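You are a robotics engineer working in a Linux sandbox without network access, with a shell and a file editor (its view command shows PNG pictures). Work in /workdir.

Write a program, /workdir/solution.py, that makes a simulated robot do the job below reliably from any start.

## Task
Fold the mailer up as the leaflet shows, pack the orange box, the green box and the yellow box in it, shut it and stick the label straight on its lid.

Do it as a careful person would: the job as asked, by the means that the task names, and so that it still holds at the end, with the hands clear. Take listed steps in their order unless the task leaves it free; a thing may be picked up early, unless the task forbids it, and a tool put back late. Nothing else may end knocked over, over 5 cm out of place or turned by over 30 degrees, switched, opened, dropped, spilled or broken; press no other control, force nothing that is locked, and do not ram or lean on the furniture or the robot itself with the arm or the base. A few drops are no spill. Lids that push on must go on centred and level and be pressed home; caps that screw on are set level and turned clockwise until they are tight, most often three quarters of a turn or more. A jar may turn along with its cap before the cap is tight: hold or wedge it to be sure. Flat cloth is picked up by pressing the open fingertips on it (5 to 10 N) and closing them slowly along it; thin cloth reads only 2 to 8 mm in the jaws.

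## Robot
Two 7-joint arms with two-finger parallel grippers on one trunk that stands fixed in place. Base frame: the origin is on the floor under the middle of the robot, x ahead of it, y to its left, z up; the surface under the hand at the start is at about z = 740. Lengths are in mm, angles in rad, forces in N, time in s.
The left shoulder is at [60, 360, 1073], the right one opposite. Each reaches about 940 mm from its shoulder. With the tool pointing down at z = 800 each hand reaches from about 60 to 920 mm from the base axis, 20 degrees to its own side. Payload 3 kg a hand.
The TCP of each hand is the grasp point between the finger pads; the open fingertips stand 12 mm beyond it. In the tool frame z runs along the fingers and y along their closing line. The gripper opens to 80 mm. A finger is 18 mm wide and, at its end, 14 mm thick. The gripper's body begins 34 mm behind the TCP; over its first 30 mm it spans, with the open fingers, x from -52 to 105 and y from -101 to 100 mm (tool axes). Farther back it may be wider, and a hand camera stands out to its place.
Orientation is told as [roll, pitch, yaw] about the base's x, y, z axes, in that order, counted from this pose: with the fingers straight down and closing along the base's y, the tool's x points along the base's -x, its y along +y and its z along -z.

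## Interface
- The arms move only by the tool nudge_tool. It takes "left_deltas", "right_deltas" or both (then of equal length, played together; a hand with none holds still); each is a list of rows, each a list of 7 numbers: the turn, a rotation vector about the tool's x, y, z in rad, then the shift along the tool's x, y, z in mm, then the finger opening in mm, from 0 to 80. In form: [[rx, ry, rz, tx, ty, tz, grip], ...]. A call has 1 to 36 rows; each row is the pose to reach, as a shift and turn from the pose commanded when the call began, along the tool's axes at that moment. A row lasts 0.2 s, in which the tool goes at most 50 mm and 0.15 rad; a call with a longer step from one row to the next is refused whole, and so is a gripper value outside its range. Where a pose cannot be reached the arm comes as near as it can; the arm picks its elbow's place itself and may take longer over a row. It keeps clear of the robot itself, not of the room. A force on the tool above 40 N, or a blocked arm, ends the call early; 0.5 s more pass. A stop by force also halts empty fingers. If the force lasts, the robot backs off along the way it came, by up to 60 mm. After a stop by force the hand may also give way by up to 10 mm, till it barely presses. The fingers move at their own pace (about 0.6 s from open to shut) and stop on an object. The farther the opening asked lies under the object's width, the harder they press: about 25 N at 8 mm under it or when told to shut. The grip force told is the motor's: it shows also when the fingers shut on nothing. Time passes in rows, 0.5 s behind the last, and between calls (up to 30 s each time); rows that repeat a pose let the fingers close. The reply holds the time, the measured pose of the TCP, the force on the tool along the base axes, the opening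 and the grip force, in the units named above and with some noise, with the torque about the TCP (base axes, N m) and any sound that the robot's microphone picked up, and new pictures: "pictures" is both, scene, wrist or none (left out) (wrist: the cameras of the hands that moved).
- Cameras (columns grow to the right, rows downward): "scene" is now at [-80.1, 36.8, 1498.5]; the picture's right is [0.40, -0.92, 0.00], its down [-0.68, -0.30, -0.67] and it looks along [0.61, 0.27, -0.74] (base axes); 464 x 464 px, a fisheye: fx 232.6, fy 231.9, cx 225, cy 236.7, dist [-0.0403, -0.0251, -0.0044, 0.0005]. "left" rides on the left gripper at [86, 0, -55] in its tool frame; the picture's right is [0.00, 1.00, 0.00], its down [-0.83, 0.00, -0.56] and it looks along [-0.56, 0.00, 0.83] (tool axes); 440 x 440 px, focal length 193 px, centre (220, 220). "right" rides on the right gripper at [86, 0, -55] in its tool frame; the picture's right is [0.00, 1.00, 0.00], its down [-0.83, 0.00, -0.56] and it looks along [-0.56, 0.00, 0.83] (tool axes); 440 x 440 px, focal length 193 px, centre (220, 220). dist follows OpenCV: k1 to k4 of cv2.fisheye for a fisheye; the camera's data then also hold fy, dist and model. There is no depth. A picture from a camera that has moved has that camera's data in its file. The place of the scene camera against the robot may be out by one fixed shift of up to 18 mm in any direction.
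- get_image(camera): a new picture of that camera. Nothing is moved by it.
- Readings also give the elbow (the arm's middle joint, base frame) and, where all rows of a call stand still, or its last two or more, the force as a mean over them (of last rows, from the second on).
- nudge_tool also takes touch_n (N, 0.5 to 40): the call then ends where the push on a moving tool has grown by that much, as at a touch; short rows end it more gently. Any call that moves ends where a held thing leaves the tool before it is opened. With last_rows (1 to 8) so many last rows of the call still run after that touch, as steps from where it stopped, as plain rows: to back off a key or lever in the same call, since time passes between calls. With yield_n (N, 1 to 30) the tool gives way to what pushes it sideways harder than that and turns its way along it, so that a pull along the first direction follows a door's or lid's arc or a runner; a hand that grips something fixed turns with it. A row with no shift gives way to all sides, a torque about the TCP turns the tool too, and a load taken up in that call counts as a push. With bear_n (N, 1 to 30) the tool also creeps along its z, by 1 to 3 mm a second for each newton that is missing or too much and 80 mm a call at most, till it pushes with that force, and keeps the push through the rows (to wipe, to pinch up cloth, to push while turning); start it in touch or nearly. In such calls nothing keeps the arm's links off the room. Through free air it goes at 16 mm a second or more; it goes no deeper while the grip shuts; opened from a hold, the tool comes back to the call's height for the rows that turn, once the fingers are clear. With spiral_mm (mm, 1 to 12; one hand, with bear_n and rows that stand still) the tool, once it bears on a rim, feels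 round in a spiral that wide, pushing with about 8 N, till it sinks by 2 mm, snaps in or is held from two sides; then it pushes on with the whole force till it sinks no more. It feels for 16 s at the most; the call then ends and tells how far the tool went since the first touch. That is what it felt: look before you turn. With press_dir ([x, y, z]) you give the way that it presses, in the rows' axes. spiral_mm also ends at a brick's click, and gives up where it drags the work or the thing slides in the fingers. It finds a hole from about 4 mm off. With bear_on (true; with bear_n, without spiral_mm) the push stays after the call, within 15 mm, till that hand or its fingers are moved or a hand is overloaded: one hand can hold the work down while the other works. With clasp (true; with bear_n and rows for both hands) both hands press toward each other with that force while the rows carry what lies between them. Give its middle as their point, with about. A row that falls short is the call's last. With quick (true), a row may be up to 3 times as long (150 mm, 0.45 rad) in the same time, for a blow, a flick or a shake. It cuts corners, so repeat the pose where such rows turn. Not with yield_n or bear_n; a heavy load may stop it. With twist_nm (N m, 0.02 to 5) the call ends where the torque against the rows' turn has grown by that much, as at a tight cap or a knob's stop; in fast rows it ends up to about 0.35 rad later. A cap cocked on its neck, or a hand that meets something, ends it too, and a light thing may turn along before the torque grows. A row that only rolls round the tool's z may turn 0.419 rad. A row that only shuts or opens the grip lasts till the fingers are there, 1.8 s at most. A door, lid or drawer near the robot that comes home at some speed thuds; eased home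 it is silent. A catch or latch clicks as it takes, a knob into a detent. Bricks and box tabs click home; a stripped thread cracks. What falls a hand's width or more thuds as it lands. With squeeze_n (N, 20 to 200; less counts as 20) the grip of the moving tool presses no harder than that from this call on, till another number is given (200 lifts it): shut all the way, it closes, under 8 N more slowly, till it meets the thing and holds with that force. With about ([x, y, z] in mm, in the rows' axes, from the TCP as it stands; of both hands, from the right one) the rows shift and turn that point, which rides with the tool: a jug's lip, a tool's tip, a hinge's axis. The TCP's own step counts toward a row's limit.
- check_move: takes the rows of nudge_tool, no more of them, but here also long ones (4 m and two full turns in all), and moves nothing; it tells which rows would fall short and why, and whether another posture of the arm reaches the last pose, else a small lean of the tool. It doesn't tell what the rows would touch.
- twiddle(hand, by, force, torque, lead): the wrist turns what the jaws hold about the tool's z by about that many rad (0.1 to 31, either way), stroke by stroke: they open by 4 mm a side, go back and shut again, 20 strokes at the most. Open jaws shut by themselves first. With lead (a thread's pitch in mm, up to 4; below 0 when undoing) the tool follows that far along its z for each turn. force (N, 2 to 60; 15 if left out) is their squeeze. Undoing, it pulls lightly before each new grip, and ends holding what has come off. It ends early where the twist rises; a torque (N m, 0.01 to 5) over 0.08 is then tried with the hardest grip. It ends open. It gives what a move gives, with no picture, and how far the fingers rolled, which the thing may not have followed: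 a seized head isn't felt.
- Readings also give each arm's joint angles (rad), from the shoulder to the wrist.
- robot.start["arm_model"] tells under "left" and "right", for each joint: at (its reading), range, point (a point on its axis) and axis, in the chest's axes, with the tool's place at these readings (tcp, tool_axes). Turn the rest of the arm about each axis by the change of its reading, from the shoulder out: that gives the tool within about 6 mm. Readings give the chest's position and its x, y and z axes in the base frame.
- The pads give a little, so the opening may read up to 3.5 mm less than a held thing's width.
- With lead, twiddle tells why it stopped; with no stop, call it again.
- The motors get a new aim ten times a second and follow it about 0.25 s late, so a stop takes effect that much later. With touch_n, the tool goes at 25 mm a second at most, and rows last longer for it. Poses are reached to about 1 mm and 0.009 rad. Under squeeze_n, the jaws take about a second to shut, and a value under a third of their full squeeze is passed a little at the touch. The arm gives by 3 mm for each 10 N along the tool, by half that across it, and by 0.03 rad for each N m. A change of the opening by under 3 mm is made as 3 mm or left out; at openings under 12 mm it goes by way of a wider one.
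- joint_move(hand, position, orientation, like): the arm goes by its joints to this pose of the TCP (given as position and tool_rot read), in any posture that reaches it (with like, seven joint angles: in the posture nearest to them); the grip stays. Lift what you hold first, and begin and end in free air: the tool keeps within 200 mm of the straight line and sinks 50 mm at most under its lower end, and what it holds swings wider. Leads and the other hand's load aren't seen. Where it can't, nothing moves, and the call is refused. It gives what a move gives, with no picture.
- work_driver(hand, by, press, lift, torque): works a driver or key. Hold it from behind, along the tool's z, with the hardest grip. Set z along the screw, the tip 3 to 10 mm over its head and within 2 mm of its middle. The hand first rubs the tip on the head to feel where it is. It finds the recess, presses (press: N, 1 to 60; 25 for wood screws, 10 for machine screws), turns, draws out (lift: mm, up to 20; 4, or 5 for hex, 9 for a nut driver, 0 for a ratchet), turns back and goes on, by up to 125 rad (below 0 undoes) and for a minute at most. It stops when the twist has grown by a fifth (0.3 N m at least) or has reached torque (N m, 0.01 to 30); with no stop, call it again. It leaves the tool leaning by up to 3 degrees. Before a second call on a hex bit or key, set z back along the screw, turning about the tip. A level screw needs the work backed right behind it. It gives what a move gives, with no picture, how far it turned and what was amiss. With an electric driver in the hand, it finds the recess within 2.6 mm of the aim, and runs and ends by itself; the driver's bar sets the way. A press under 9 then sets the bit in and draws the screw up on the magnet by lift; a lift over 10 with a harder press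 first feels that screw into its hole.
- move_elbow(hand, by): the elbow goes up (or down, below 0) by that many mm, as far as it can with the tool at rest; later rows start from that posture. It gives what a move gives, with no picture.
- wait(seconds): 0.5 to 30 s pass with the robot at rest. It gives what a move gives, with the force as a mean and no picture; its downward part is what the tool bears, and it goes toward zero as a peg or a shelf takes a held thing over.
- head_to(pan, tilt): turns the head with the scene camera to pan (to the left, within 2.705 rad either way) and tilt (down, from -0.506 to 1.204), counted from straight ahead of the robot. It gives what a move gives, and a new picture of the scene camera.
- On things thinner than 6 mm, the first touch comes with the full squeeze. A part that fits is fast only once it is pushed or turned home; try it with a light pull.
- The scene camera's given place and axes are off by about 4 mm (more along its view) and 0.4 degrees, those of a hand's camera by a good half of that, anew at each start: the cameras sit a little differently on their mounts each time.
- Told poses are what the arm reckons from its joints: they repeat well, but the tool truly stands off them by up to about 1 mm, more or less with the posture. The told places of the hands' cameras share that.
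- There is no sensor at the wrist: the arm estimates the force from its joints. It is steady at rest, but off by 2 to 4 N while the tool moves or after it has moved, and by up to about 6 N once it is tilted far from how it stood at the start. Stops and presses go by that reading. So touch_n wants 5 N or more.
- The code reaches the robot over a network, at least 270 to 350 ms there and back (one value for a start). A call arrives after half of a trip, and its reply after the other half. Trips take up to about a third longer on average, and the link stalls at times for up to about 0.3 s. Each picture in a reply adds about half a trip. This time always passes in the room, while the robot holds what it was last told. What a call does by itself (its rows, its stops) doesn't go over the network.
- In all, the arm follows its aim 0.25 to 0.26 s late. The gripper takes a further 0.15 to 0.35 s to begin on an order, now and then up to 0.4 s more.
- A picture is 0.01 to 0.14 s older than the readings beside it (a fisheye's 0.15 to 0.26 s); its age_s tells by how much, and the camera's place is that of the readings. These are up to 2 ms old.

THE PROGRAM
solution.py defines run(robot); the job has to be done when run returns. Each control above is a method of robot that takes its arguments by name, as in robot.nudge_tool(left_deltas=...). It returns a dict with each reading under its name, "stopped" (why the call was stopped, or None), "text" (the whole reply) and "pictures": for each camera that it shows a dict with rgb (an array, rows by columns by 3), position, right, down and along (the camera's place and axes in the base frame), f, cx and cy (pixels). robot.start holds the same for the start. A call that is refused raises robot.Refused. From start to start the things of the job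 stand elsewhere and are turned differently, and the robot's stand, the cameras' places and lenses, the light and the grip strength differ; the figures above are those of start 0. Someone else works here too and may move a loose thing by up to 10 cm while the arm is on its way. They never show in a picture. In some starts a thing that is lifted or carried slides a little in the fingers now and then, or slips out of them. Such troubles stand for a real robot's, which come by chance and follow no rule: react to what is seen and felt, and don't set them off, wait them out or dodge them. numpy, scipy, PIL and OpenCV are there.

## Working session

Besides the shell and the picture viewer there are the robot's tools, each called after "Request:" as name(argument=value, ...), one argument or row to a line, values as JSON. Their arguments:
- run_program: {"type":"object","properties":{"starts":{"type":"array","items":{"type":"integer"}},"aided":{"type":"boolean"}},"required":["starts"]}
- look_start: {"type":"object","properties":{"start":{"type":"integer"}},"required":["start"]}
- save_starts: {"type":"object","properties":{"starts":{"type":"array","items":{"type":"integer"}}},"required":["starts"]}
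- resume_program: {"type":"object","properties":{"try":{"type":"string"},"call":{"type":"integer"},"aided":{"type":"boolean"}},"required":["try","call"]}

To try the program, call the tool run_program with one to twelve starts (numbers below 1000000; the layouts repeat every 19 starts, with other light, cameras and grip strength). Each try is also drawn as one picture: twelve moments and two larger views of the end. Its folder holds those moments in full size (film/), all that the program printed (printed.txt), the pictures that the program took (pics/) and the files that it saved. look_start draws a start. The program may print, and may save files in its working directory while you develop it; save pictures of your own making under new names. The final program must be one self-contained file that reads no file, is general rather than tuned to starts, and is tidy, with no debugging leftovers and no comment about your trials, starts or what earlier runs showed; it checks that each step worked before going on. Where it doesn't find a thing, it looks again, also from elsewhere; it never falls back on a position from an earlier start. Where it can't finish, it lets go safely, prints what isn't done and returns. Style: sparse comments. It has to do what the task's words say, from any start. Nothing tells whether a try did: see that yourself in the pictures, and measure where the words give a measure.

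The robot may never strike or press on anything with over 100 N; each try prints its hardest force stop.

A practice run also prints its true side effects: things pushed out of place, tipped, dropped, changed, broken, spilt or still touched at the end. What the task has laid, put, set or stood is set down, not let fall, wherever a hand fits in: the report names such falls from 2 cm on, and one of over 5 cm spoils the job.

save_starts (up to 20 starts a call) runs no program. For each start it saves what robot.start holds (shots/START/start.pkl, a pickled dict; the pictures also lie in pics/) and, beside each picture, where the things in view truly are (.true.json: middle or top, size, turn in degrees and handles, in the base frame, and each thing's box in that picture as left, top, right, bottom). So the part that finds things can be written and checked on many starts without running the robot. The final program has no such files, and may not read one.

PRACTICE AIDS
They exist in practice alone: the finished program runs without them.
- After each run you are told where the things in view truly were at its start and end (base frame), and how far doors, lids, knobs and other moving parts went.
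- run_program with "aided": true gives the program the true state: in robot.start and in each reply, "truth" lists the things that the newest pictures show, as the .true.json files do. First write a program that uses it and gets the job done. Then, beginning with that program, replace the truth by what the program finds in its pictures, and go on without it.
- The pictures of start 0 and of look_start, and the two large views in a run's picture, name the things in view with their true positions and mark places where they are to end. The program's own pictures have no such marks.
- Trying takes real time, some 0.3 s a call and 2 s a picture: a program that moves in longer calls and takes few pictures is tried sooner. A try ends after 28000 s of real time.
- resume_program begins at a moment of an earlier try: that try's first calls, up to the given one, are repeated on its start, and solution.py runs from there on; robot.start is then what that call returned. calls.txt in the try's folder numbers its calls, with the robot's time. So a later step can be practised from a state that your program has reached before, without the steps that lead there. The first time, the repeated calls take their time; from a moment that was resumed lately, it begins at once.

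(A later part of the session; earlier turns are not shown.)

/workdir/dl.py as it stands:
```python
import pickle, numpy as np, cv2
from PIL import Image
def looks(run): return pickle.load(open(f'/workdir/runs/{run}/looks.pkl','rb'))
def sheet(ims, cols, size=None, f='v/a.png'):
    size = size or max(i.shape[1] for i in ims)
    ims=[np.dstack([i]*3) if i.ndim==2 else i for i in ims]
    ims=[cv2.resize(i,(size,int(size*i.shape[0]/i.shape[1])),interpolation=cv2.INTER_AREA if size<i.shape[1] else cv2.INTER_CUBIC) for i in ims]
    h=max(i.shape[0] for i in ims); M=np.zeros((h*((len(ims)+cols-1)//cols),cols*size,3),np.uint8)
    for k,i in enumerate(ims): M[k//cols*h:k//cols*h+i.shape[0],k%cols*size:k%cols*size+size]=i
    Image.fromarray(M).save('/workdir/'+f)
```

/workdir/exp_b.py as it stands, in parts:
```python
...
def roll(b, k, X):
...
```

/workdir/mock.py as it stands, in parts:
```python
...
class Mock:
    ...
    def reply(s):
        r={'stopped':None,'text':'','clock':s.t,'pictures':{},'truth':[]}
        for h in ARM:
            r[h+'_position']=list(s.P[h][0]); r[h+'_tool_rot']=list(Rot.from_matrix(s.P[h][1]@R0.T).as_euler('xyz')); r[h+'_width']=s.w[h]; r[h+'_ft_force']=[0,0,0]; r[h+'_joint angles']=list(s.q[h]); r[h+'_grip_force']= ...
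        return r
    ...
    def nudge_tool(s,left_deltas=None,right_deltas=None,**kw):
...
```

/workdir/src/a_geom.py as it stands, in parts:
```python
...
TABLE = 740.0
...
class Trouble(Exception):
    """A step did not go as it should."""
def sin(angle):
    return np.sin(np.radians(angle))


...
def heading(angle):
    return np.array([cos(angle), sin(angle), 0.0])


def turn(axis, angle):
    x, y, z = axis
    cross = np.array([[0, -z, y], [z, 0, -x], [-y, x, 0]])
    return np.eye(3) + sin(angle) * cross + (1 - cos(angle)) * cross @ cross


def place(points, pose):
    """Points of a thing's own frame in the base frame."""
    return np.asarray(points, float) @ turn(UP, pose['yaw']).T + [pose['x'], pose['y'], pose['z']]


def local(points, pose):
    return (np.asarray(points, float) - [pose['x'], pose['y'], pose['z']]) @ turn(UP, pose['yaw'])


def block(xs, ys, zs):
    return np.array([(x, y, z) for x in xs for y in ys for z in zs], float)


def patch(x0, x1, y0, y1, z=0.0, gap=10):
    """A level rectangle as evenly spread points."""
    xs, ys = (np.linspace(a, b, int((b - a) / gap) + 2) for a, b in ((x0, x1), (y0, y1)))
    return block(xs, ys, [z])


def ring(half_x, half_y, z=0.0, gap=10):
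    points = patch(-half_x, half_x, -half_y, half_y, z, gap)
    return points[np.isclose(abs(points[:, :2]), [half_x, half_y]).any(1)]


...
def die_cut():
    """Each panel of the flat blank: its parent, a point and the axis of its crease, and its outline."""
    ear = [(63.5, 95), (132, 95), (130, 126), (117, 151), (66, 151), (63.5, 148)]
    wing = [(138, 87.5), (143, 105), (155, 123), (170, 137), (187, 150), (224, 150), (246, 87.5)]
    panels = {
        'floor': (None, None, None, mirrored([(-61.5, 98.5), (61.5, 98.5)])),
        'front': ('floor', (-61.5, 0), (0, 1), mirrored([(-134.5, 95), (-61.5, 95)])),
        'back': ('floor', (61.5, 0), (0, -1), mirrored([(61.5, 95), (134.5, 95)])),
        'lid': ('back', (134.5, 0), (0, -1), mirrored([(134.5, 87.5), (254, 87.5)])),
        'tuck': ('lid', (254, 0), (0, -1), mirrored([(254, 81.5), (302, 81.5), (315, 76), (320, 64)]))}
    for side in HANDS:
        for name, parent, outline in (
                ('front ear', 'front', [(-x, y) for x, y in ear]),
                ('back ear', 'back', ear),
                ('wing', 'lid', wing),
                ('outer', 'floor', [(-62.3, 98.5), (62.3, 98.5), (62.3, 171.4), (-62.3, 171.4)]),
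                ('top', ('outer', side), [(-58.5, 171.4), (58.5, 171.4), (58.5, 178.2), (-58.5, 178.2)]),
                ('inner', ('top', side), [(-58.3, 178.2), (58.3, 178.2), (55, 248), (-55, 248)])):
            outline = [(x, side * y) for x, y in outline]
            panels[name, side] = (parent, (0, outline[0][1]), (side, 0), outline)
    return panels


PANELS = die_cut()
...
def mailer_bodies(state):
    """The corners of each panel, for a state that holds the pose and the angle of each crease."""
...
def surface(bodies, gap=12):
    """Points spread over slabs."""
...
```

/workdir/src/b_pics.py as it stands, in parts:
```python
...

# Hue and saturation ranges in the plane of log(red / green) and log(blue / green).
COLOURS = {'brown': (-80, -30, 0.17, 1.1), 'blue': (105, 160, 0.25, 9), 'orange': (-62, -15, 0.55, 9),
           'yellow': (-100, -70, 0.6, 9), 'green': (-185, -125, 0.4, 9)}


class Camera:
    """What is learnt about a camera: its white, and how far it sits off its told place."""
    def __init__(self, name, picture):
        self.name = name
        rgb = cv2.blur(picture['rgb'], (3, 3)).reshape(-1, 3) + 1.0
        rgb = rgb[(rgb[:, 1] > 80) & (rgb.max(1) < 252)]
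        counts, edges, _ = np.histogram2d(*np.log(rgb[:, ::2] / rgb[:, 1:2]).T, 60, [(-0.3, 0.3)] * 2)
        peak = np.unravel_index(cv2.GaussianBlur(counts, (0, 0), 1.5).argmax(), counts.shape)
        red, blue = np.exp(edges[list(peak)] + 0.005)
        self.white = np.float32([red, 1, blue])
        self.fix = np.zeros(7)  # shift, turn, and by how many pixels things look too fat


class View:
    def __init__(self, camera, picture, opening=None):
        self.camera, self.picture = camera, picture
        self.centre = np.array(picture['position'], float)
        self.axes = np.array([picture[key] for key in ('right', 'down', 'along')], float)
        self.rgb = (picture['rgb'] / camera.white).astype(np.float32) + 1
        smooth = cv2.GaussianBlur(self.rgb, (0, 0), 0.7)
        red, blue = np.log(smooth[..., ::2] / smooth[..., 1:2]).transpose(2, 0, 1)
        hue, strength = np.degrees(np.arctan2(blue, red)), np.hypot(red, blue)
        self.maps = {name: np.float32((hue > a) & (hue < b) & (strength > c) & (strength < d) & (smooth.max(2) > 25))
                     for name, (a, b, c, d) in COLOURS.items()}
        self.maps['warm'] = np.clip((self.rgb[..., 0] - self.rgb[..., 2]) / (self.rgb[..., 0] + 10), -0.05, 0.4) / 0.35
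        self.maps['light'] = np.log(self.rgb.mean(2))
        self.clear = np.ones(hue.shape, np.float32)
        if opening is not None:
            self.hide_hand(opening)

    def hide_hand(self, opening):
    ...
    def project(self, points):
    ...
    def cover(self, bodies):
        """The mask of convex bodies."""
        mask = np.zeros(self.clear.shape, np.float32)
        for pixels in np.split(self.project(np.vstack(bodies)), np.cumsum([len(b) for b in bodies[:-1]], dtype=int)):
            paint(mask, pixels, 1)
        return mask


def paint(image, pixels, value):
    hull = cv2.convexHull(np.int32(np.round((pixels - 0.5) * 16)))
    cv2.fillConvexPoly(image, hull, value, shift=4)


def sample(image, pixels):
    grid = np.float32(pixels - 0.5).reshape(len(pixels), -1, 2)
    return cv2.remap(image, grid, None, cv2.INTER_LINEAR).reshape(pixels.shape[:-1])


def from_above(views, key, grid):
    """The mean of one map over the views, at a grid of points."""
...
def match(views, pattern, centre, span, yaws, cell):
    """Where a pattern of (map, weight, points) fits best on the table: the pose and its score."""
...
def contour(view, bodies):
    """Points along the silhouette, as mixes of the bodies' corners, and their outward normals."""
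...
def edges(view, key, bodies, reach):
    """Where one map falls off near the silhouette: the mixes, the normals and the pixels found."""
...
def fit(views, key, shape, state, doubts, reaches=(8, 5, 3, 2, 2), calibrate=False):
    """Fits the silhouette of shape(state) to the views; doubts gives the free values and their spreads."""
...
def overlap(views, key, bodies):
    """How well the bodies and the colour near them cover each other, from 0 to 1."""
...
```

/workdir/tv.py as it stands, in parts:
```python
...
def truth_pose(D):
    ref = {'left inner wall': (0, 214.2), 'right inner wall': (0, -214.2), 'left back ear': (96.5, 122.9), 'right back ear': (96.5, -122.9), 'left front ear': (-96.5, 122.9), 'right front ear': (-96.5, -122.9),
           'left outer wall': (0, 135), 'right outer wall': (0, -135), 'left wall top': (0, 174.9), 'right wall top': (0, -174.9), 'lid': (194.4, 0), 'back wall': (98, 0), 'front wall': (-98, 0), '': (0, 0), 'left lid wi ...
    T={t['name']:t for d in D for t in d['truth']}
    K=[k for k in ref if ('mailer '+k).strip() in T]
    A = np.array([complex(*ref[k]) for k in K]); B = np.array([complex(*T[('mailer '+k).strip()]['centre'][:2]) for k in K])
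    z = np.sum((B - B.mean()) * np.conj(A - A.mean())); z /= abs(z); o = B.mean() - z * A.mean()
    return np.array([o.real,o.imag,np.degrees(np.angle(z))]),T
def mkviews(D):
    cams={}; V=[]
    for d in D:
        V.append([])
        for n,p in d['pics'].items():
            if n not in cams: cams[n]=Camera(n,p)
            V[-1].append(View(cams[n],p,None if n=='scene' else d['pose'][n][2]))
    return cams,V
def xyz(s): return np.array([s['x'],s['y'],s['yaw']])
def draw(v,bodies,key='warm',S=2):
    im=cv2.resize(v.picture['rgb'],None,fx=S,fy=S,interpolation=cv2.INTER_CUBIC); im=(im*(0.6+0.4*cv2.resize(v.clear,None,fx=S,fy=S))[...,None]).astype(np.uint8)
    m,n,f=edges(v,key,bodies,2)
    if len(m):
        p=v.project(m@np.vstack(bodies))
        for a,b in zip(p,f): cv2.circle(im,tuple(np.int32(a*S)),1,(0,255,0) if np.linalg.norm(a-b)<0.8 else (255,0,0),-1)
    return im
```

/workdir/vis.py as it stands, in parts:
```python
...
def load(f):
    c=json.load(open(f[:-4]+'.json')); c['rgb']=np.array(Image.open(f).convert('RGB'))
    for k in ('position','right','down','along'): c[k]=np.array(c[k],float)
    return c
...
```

```bash
cd /workdir && python3 - <<'E'
import re
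s=open('src/a_geom.py').read()
s=s.replace("ear = [(63.5, 95), (132, 95), (130, 126), (117, 151), (66, 151), (63.5, 148)]","ear = [(63.5, 95), (132.3, 95), (130.3, 126), (117, 151.7), (66, 151.7), (63.5, 148)]")
s=s.replace("wing = [(138, 87.5), (143, 105), (155, 123), (170, 137), (187, 150), (224, 150), (246, 87.5)]","wing = [(137, 87.5), (142, 105), (154, 123), (170, 138), (187, 150), (225, 150), (247, 87.5)]")
open('src/a_geom.py','w').write(s)
s=open('src/b_pics.py').read()
s=s.replace("""# Hue and saturation ranges in the plane of log(red / green) and log(blue / green).
COLOURS = {'brown': (-80, -30, 0.17, 1.1), 'blue': (105, 160, 0.25, 9), 'orange': (-62, -15, 0.55, 9),
           'yellow': (-100, -70, 0.6, 9), 'green': (-185, -125, 0.4, 9)}
""","""# Ranges of hue and strength in the plane of log(red / green) and log(blue / green).
COLOURS = {'brown': (-80, -30, 0.17, 1.2), 'blue': (105, 160, 0.25, 9), 'orange': (-60, -15, 0.7, 9),
           'yellow': (-100, -70, 0.6, 9), 'green': (-180, -125, 0.4, 9)}
""")
s=s.replace("""        hue, strength = np.degrees(np.arctan2(blue, red)), np.hypot(red, blue)
        self.maps = {name: np.float32((hue > a) & (hue < b) & (strength > c) & (strength < d) & (smooth.max(2) > 25))
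                     for name, (a, b, c, d) in COLOURS.items()}
""","""        self.hue, self.strength = np.degrees(np.arctan2(blue, red)), np.hypot(red, blue) * (smooth.max(2) > 25)
        self.maps = {name: self.tinted(*limits) for name, limits in COLOURS.items()}
""")
s=s.replace("""        self.maps['light'] = np.log(self.rgb.mean(2))
        self.clear = np.ones(hue.shape, np.float32)
        if opening is not None:
            self.hide_hand(opening)
""","""        self.maps['light'] = np.log(self.rgb.mean(2) / camera.grey)
        self.maps['dark'] = np.float32((self.maps['light'] < -0.6) & (self.strength < 0.35))
        self.clear = np.ones(self.hue.shape, np.float32)
        if opening is not None:
            self.hide_hand(opening)

    def tinted(self, first, last, weakest, strongest):
        return np.float32((self.hue > first) & (self.hue < last) & (self.strength > weakest) & (self.strength < strongest))
""")
s=s.replace("""        self.white = np.float32([red, 1, blue])
""","""        self.white, self.grey = np.float32([red, 1, blue]), np.float32(np.median(rgb[:, 1]))
""")
open('src/b_pics.py','w').write(s)
E
cat > src/c_find.py <<'E'


# ---- Finding things ----

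BOXES = {'orange': (78, 46), 'green': (64, 42), 'yellow': (56, 36)}
BOARD = block((-65, 65), (-140, 140), (0, 8))
LABEL = block((-57, 57), (-38, 38), [0])


def best_angle(views, state, crease):
    """The angle of one crease that explains the brown best; the present one unless another is clearly better."""
    weights = [(2 * view.maps['brown'] - 1) * view.clear for view in views]

    def score(angle):
        bodies = mailer_bodies({**state, crease: angle})
        return sum((view.cover(bodies) * weight).sum() for view, weight in zip(views, weights))

    other = max(range(-30, 125, 6), key=lambda angle: score(angle) - 0.5 * abs(angle - state[crease]))
    return float(other) if score(other) > score(state[crease]) + 60 else state[crease]


def find_mailer(views, state, moved=(), span=None):
    """The mailer near a guess, with the creases that may have moved; with a span it is sought that far off."""
    state = dict(state)
    if span:
        points = local(surface(mailer_bodies(state)), state) * (0.96, 0.96, 1)
        points[:, 2] = np.round(points[:, 2] / 25) * 25
        yaws = state['yaw'] + np.arange(-60, 61, 5)
        state.update(match(views, [('brown', 1, points)], (state['x'], state['y']), span, yaws, 8)[0])
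    doubts = {'x': 20, 'y': 20, 'yaw': 5}
    doubts.update({name: 8 if name in moved else 2 for name in PANELS if name in moved or state.get(name)})
    state = fit(views, 'warm', mailer_bodies, state, doubts, (12, 8, 5))
    for _ in range(3):
        before = dict(state)
        for crease in moved:
            state[crease] = best_angle(views, state, crease)
        settled = state == before
        state = fit(views, 'warm', mailer_bodies, state, doubts, (5, 3, 2, 2))
        if settled:
            break
    return state if overlap(views, 'brown', mailer_bodies(state)) > 0.9 else None


def find_table(views, mailer):
    """A frame on the table's near edge, at y = 0."""
    xs, ys = np.arange(mailer['x'] - 350, mailer['x'], 1.0), np.arange(-400.0, 401, 8)
    grid = block(xs, ys, [TABLE]).reshape(len(xs), len(ys), 3)
    rise = 0
    for view in views:
        pixels = view.project(grid)
        light, clear = sample(view.maps['light'], pixels), sample(view.clear * (1 - view.maps['brown']), pixels)
        rise = rise + np.clip(light[6:] - light[:-6], 0, 0.5) * (clear[6:] * clear[:-6] > 0.99)
    best = None, 0.06 * len(ys)
    for yaw in np.arange(-8, 8.1, 0.5):
        votes = sum(np.roll(column, round(y * sin(yaw))) for column, y in zip(rise.T, ys))
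        votes = np.convolve(votes, np.ones(5) / 5, 'same')
        if votes.max() > best[1]:
            best = dict(x=xs[votes.argmax() + 3], y=0.0, z=TABLE, yaw=yaw), votes.max()
    return best[0]


def seek(views, pattern, table, yaws, cell):
    """Matches a pattern anywhere on the table."""
    return match(views, pattern, (table['x'] + 260, 0), (230, 640), yaws, cell)


def find_board(views, table):
    pose, score = seek(views, [('blue', 1, ring(52, 128, 8)), ('blue', -1, ring(80, 155, 8))], table, range(0, 180, 6), 8)
    if score > 0.3:
        return fit(views, 'blue', lambda state: [place(BOARD, state)], pose, dict(x=10, y=10, yaw=4))


def find_feeder(views, table):
    """The label's frame on the feeder, x away from its free end."""
    body = np.vstack([patch(-25, 78, y, y + 6, 72) for y in (-53, 47)] + [patch(66, 78, -45, 45, 72)])
    pattern = [('dark', 1, body), ('dark', 0.5, patch(-20, 70, -45, 45, 20)), ('dark', -1, patch(-20, 48, -28, 28, 75)),
               ('dark', -0.3, ring(100, 100, 75))]
    pose, score = seek(views, pattern, table, range(-60, 61, 6), 6)
    if score > 0.5:
        return dict(pose, z=TABLE + 75)


def label_map(view):
    view.maps['label'] = 2.5 * np.clip(cv2.morphologyEx(view.maps['light'], cv2.MORPH_CLOSE, np.ones((9, 9))), -0.3, 0.5)


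def find_label(views, guess):
    for view in views:
        label_map(view)
    pose = fit(views, 'label', lambda state: [place(LABEL, state)], guess, dict(x=15, y=15, yaw=8), (14, 10, 6, 3, 2, 2))
    seen = sum(len(edges(view, 'label', [place(LABEL, pose)], 1.5)[0]) for view in views)
    if seen > 0.5 * sum(len(contour(view, [place(LABEL, pose)])[0]) for view in views):
        return pose


def box_body(name, pose):
    length, width = BOXES[name]
    return place(block((-length / 2, length / 2), (-width / 2, width / 2), (0, 16)), pose)


def spot_box(views, name, table):
    """Roughly where a box lies on the table."""
    pose, score = seek(views, [(name, 1, patch(-25, 25, -25, 25, 18, 5))], table, [0], 5)
    return pose if score > 0.02 else None


def find_box(view, name, guess, board):
    """A box in a close view."""
    length, width = BOXES[name]
    first, last = COLOURS[name][:2]
    card = cv2.dilate(cv2.morphologyEx(view.maps['brown'], cv2.MORPH_OPEN, np.ones((7, 7))), np.ones((5, 5)))
    tint = np.maximum(view.maps[name], view.tinted(first - 5, last + 5, 0.22, 9) * (1 - card))
    near = view.cover([place(block((-140, 140), (-140, 140), (0, 24)), guess)]) * view.clear
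    count, parts = cv2.connectedComponents(np.uint8(cv2.dilate(tint * near, np.ones((3, 3)))))
    sizes = np.bincount(parts.ravel(), (view.maps[name] * near).ravel(), count)
    if sizes.max() < 60:
        return None
    view.maps['box'] = np.zeros_like(tint)
    paint(view.maps['box'], np.argwhere((parts == sizes.argmax()) & (tint > 0))[:, ::-1] + 0.5, 1)
    pattern = [('box', 1, patch(-length / 2, length / 2, -width / 2, width / 2, 16, 3))]
    pose = match([view], pattern, (guess['x'], guess['y']), (140, 140), range(0, 180, 6), 3)[0]
    if board and (abs(local((pose['x'], pose['y'], 0), board)[:2]) < (65, 140)).all():
        pose['z'] += 8
    pose = fit([view], 'box', lambda state: [box_body(name, state)], pose, dict(x=10, y=10, yaw=10), (10, 8, 5, 3, 2))
    return pose if overlap([view], 'box', [box_body(name, pose)]) > 0.55 else None


def packed(views, name, mailer):
    grid = place(patch(-56, 56, -84, 84, 17, 2), mailer)[None]
    return from_above(views, name, grid).mean() > 0.004
E
cat > t_c.py <<'E'
from tv import *
flat={n:0. for n in PANELS if n!='floor'}
EDGE=[399,348,329,301,348,290,332,397,399,254,400,401,253,380,350,401,334,303,317]
def tr(T,n,off=0,mod=180,p=None):
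    if p is None or n not in T: return None
    t=T[n]; return np.round([p['x']-t['centre'][0],p['y']-t['centre'][1],(p['yaw']-t['yaw']-off+mod/2)%mod-mod/2],1)
ims=[]
for s in (0,2,5,6,8,9,11,17):
    D=looks(f'058_start{s}'); tp,T=truth_pose(D); cams,V=mkviews(D); t=time.time()
    st=find_mailer(V[1],dict(flat,x=550,y=0,z=TABLE,yaw=0),span=(300,400)); vs=V[2]+V[3]+V[4]
    st=find_mailer(vs,st); st=fit(vs,'warm',mailer_bodies,st,dict(x=20,y=20,yaw=5),(5,3,2,2,1.5),True)
    tb=find_table([v for v in vs if v.camera.name!='scene'],st); allv=V[1]+vs
    bd=find_board(allv,tb); fd=find_feeder(allv,tb)
    print(s,xyz(st)-tp,'edge',round(tb['x']-EDGE[s],1),tb['yaw'],'board',tr(T,'service kit board',p=bd),'feeder',tr(T,'label',90,360,fd),*[tr(T,n+' box',p=spot_box(allv,n,tb))[:2] for n in BOXES],round(time.time()-t,1))
    lv=[V[4][2]]; lb=find_label(lv,fd); print('    label',tr(T,'label',90,360,lb), *[tr(T,n+' box',p=find_box(V[4][1],n,spot_box(allv,n,tb),bd)) for n in BOXES])
    ims.append(draw(lv[0],[place(LABEL,lb or fd)],'label'))
sheet(ims,4,440)
from vis import load
cam=Camera('right',load('shots/0/pics/000_right.png'))
for n,name,g in ((173,'orange',(584,-273)),(174,'orange',(584,-273)),(175,'orange',(584,-273)),(182,'yellow',(752,-264)),(183,'yellow',(752,-264)),(184,'yellow',(752,-264)),(191,'green',(668,-269)),(192,'green',(668,-269)),(193,'green',(668,-269))):
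    v=View(cam,load(f'runs/052_start0/pics/{n}_right.png'),BOXES[name][1]+14); p=find_box(v,name,dict(x=g[0],y=g[1],z=740,yaw=0),dict(x=669,y=-268,z=740,yaw=-87)); print(n,name,p and xyz(p))
E
python3 t_c.py; grep -E "^(90|45|22) " runs/052_start0/log.txt
```

```text
0 [ 0.44 -0.6   0.12] edge 3.5 0.5 board [ 1.6 -0.7  0.4] feeder [1.5 0.  1. ] [-6.5 38. ] [-0.5  9. ] [-14.5   4. ] 6.8
    label [-0.1  1.7  0.7] None [ 2.8 -0.6  1.2] [ 2.6 -2.1 -0.1]
2 [-0.12  0.47 -0.1 ] edge 22.0 0.0 board [-0.   0.6 -0.3] feeder [-1.  4. -5.] [-17.  19.] [-19.   6.] [-15.   8.] 6.1
    label [ 0.2 -0.6 -0.2] [-15.2   7.3 -22.1] [-0.1 -0.1 -2.8] None
5 [ 0.47 -0.24 -0.18] edge -72.1 0.5 board [ 0.7 -0.8  0.2] feeder [ 3.9 -3.   1. ] [-7.1 22. ] [-11.1   7. ] [-4.1 13. ] 5.0
    label [2.3 0.4 0.4] [ 1.1 -3.2 -3. ] [ -1.   -1.7 -11.8] [-0.1 -1.8  0.5]
6 [-0.21  0.41 -0.01] edge 18.0 0.0 board [ 1.1 -0.   0.5] feeder [-2.  1.  1.] [ 9. 37.] [2. 8.] [-6. 28.] 4.8
    label [-0.3  3.7 -0.1] [-3.3 -2.2 -0.7] [-0.3 -1.2  0.3] [ 0.2 -2.2 -0.1]
8 [-1.12  1.02 -0.03] edge 0.6 0.0 board [-2.2 -1.5 -0.6] feeder [ 0.6 -2.   1. ] [-10.4  34. ] [ 2.6 11. ] [-5.4 18. ] 4.7
    label [ 0.2  2.7 -0.1] [-0.4 -5.9  3.2] [ 1.7 -3.8 -1.3] None
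9 [-0.48 -0.7  -0.04] edge -50.4 0.0 board [-0.2 -0.1 -0.2] feeder [-1.4 -3.  -1. ] [-23.4  13. ] [-20.4   4. ] [-17.4   5. ] 3.9
    label [-0.2 -0.3 -0.1] [ 0.9 -2.9  0.9] [ 0.4 -2.4 -2.6] None
11 [-1.18  0.34 -0.02] edge -2.4 0.0 board [ 0.2 -2.4  0.3] feeder [ 0.6 -1.  -1. ] [ 3.6 20. ] [-5.4 14. ] [ 0.6 18. ] 3.2
    label [-0.4  1.1 -0. ] [-1.4 -9.8 -0.8] [-1.4 -6.1 -5. ] None
17 [-0.29 -1.06 -0.13] edge -87.1 0.5 board [ 0.  -0.1  1.1] feeder [ 1.9 -2.  -5. ] [-18.1  17. ] [-9.1 13. ] [-11.1  23. ] 4.6
    label [1.7 0.8 0. ] None [-1.3 -2.8  0.3] [-1.3 -2.9  2.8]
173 orange [ 585.17 -273.92   96.42]
174 orange [ 596.22 -283.46   98.08]
175 orange [ 608.34 -292.94  100.2 ]
182 yellow [ 752.04 -266.18   95.33]
183 yellow [ 751.91 -265.44   95.14]
184 yellow [ 752.21 -264.88   94.41]
191 green [ 671.83 -273.48   83.34]
192 green [ 671.91 -273.3    82.71]
193 green [ 671.57 -272.27   82.99]
90 [584.0, -273.0, 756.0]
45 [601.0, -286.0, 756.0]
22 [609.0, -291.0, 756.0]
90 [752.0, -264.0, 756.0]
45 [752.0, -264.0, 756.0]
22 [752.0, -264.0, 756.0]
90 [672.0, -272.0, 756.0]
45 [672.0, -272.0, 756.0]
22 [672.0, -272.0, 756.0]
```

View /workdir/v/a.png

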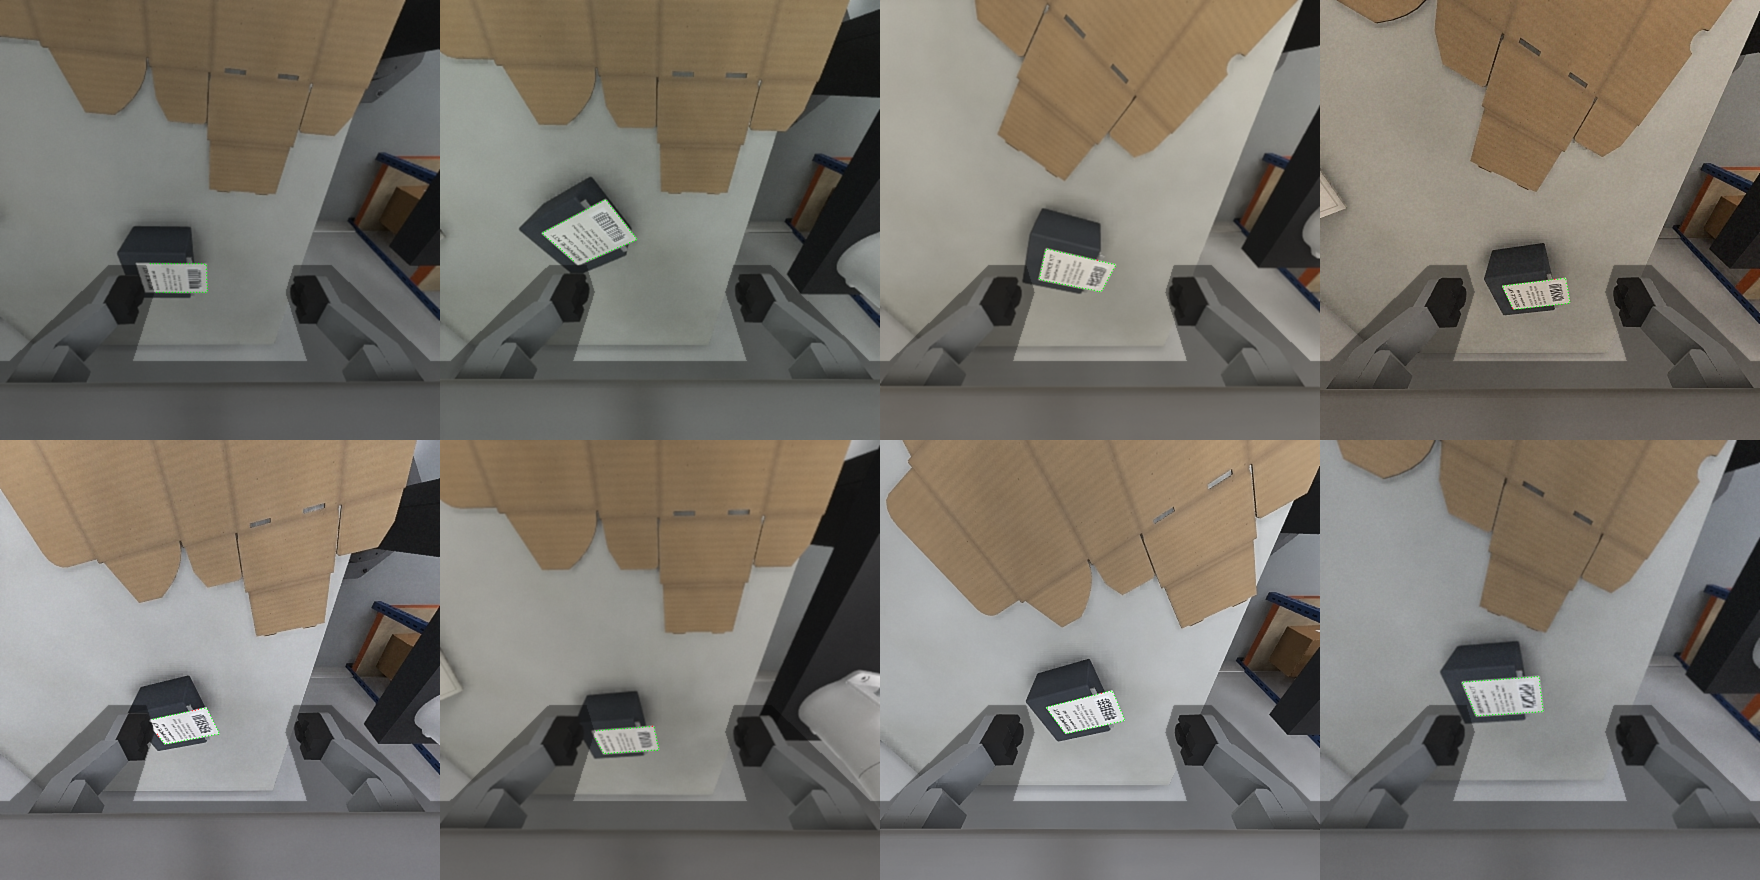

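```bash
cd /workdir && cat > t_d.py <<'E'
from tv import *
EDGE=[399,348,329,301,348,290,332,397,399,254,400,401,253,380,350,401,334,303,317]
ims=[]
for s in (2,5,9):
    D=looks(f'058_start{s}'); cams,V=mkviews(D)
    G=block(np.arange(EDGE[s]+100,EDGE[s]-150,-2.),np.arange(600,-600,-2.),[740]).reshape(125,600,3)
    for v in V[2]+V[4]:
        px=v.project(G); im=np.dstack([sample(v.rgb[...,c].copy(),px)*sample(v.clear,px) for c in range(3)]).clip(0,255).astype(np.uint8); im[50,::8]=(255,0,0); ims.append(im)
sheet(ims,3,600)
E
python3 t_d.py
```

```text
(no output)
```

View /workdir/v/a.png

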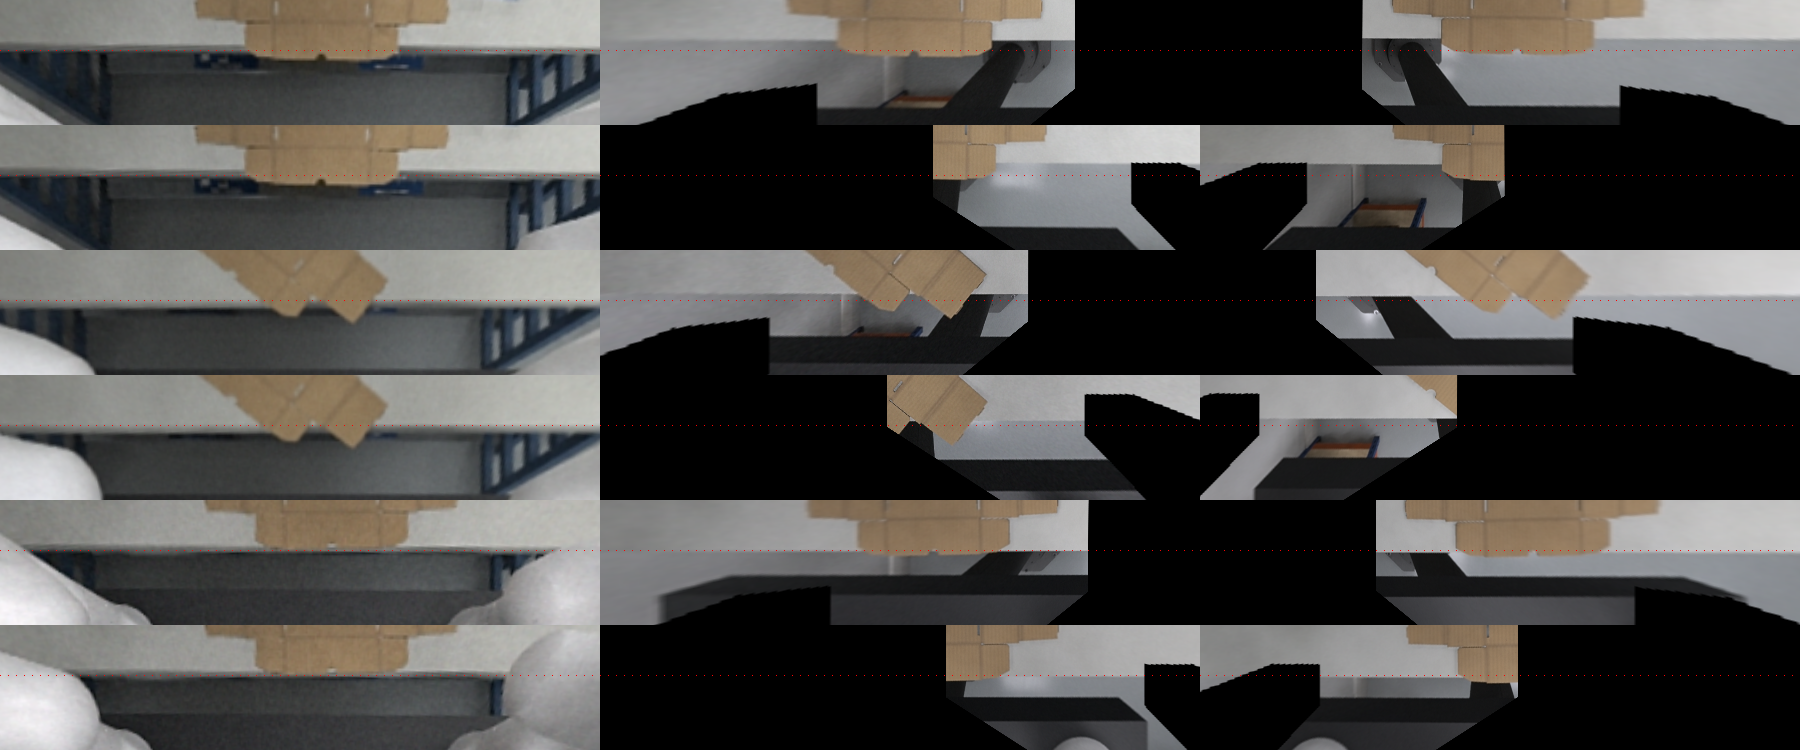

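```bash
cd /workdir && python3 - <<'E'
s=open('src/c_find.py').read()
s=s.replace("""    rise = 0
    for view in views:
        pixels = view.project(grid)
        light, clear = sample(view.maps['light'], pixels), sample(view.clear * (1 - view.maps['brown']), pixels)
        rise = rise + np.clip(light[6:] - light[:-6], 0, 0.5) * (clear[6:] * clear[:-6] > 0.99)
    best = None, 0.06 * len(ys)
""","""    # The head sees roughly where the top begins; only the hands see its edge without the face below it.
    top = from_above([view for view in views if view.camera.name == 'scene'], 'light', grid + (10, 0, 0)) > -0.35
    rise = 0
    for view in views:
        if view.camera.name != 'scene':
            pixels = view.project(grid)
            light, clear = sample(view.maps['light'], pixels), sample(view.clear * (1 - view.maps['brown']), pixels)
            rise = rise + np.clip(light[6:] - light[:-6], 0, 0.3) * (clear[6:] * clear[:-6] > 0.99) * top[6:]
    best = None, 0.05 * len(ys)
""")
s=s.replace("return dict(pose, z=TABLE + 75)","return dict(pose, z=TABLE + 75.5)")
open('src/c_find.py','w').write(s)
E
sed -i "s/find_table(\[v for v in vs if v.camera.name!='scene'\],st)/find_table(vs,st)/" t_c.py; python3 t_c.py | grep edge | cut -c1-60
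cat > src/d_arms.py <<'E'


# ---- The arms ----
# A waypoint is the TCP's place, the tool's axes and the opening of the jaws.

def hand(camera=180, lean=0, tilt=0):
    """Tool axes: fingers down and the camera toward one heading, then the wrist tilted toward another."""
    return turn(heading(lean + 90), tilt) @ turn(UP, camera - 180) @ DOWN


def at(axes, point, grip=0, spot=(0, 0, 12)):
    """The waypoint that puts a spot of the tool, by default between the fingertips, on a point."""
    return np.array(point, float) - axes @ spot, axes, grip


def tcp(axes, point, grip=0):
    return at(axes, point, grip, (0, 0, 0))


def fingertips(grip):
    return block((-9, 9), (-grip / 2 - 14, -grip / 2, grip / 2, grip / 2 + 14), [12])


def against(axes, point, grip=0, normal=UP, blend=0.2):
    """The waypoint at which the foremost corners of the fingertips touch a surface at a point."""
    corners = fingertips(grip) @ axes.T
    depth = -corners @ normal
    middle = np.average(corners, 0, np.exp((depth - depth.max()) / blend))
    return np.array(point, float) - middle + normal * (depth.max() + middle @ normal), axes, grip


def placed(waypoint, pose):
    point, axes, grip = waypoint
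    return place(point, pose), turn(UP, pose['yaw']) @ axes, grip


def shifted(waypoint, by):
    return waypoint[0] + by, *waypoint[1:]


def lean_and_spin(axes):
    """Tool axes as three numbers that blend without winding the wrist the long way round."""
    axis = np.cross(-UP, axes[:, 2])
    size = np.linalg.norm(axis)
    lean = axis * np.arctan2(size, -axes[2, 2]) / max(size, 1e-12)
    spun = Rotation.from_rotvec(-lean).as_matrix() @ axes @ DOWN
    return np.array([lean[0], lean[1], np.arctan2(spun[1, 0], spun[0, 0])])


def blend(start, end, share):
    a, b, spin = lean_and_spin(start[1]) * (1 - share) + lean_and_spin(end[1]) * share
    axes = Rotation.from_rotvec([a, b, 0]).as_matrix() @ turn(UP, np.degrees(spin)) @ DOWN
    return start[0] + (end[0] - start[0]) * share, axes, end[2]


class Arms:
    """Moves the hands through waypoints of the base frame and keeps track of what they are told."""

    def __init__(self, robot):
        self.robot, self.reply = robot, robot.start
        self.aim = {side: (*self.pose(side), min(self.width(side), 80.0)) for side in HANDS}

    def pose(self, side):
        point, angles = (self.reply[HANDS[side] + key] for key in ('_position', '_tool_rot'))
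        return np.array(point, float), Rotation.from_euler('xyz', angles).as_matrix() @ DOWN

    def width(self, side):
        return self.reply[HANDS[side] + '_width']

    def settle(self, sides=HANDS):
        """Takes the measured poses as the commanded ones, which they are in free air and after a stop."""
        for side in sides:
            self.aim[side] = (*self.pose(side), self.aim[side][2])

    def rows(self, paths, step, swing):
        rows, last = [], {side: self.aim[side] for side in paths}
        for i in range(max(map(len, paths.values()))):
            goal = {side: path[min(i, len(path) - 1)] for side, path in paths.items()}
            count = 1 + int(max(max(np.linalg.norm(goal[side][0] - last[side][0]) / step,
                                    np.linalg.norm(lean_and_spin(goal[side][1]) - lean_and_spin(last[side][1])) / swing)
                                for side in paths) - 0.001)
            rows += [{side: blend(last[side], goal[side], (j + 1) / count) for side in paths} for j in range(count)]
            last = goal
        return rows

    def move(self, paths, step=45, swing=0.13, carrying=False, pictures=None):
        """Follows a path with one hand or both, by at most step mm and swing rad in a row."""
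        rows = self.rows(paths, step, swing)
        while rows:
            batch, rows = rows[:36], rows[36:]
            options = {'pictures': pictures} if pictures and not rows else {}
            for side in paths:
                origin, axes, _ = self.aim[side]
                options[HANDS[side] + '_deltas'] = [
                    [*Rotation.from_matrix(axes.T @ row[side][1]).as_rotvec().tolist(),
                     *((row[side][0] - origin) @ axes).tolist(), float(row[side][2])] for row in batch]
            try:
                self.reply = self.robot.nudge_tool(**options)
            except self.robot.Refused as refusal:
                raise Trouble(str(refusal))
            self.aim.update(batch[-1])
            wanted, stop = dict(self.aim), self.reply['stopped']
            if stop:
                self.settle()
                if carrying or 'left the tool' not in stop:
                    raise Trouble(stop)
                idle = {side: [wanted[side]] for side in HANDS if side not in paths}
                if idle:
                    self.move(idle, step=2)
                gaps = [sum(np.linalg.norm(row[side][0] - self.aim[side][0]) for side in paths) for row in batch]
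                rows = batch[np.argmin(gaps):] + rows
            elif 'out of reach' in self.reply['text']:
                self.settle(paths)
        return self.reply

    def wait(self, seconds):
        self.reply = self.robot.wait(seconds=seconds)
E
grep -h "out of reach" runs/*/log.txt runs/*/printed.txt | head -3 | cut -c1-520; grep -h "passed its limit" runs/*/printed.txt | head -2 | cut -c1-420
```

```text
0 [ 0.44 -0.6   0.12] edge 2.5 0.0 board [ 1.6 -0.7  0.4] fe
2 [-0.12  0.47 -0.1 ] edge 22.0 0.0 board [-0.   0.6 -0.3] f
5 [ 0.47 -0.24 -0.18] edge 10.9 0.0 board [ 0.7 -0.7  0.3] f
6 [-0.21  0.41 -0.01] edge 18.0 0.0 board [ 1.1 -0.   0.5] f
8 [-1.12  1.02 -0.03] edge 0.6 0.0 board [-2.2 -1.5 -0.6] fe
9 [-0.48 -0.7  -0.04] edge -3.4 0.0 board [-0.2 -0.1 -0.2] f
11 [-1.18  0.34 -0.02] edge -2.4 0.0 board [ 0.2 -2.4  0.3] 
17 [-0.29 -1.06 -0.13] edge -2.1 0.0 board [-0.   0.1  1. ] 
t=32.7 l [-68.4  34.8  66.2] e[-10.4  -0.2  -8.2] F[ 1.9  0.4 -1.2] w80 r [ 21.3 -28.9  18.1] e[ 4.5  1.1 11.1] F[ 0.7 -1.4 23.9] w80  ['left hand out of reach, approached as far as the arm can: row 2 (row 2: the arm would meet the other arm; short by 5.0 mm and 0.0 rad)']
  t=39.4 right at [ 529.5 -142.1  998.4] err [ 9.5  7.9 -1.6] F [-1.2 -0.6 -0.6] w 9.9 stopped in row 8 (right hand): the force on the tool passed its limit at 48 N (the readings are from after the stop) (hand on the other arm); the commanded pose is now the measured one
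    if s.last['stopped'] and 'passed its limit' in s.last['stopped']: raise RuntimeError(s.last['stopped'])
```

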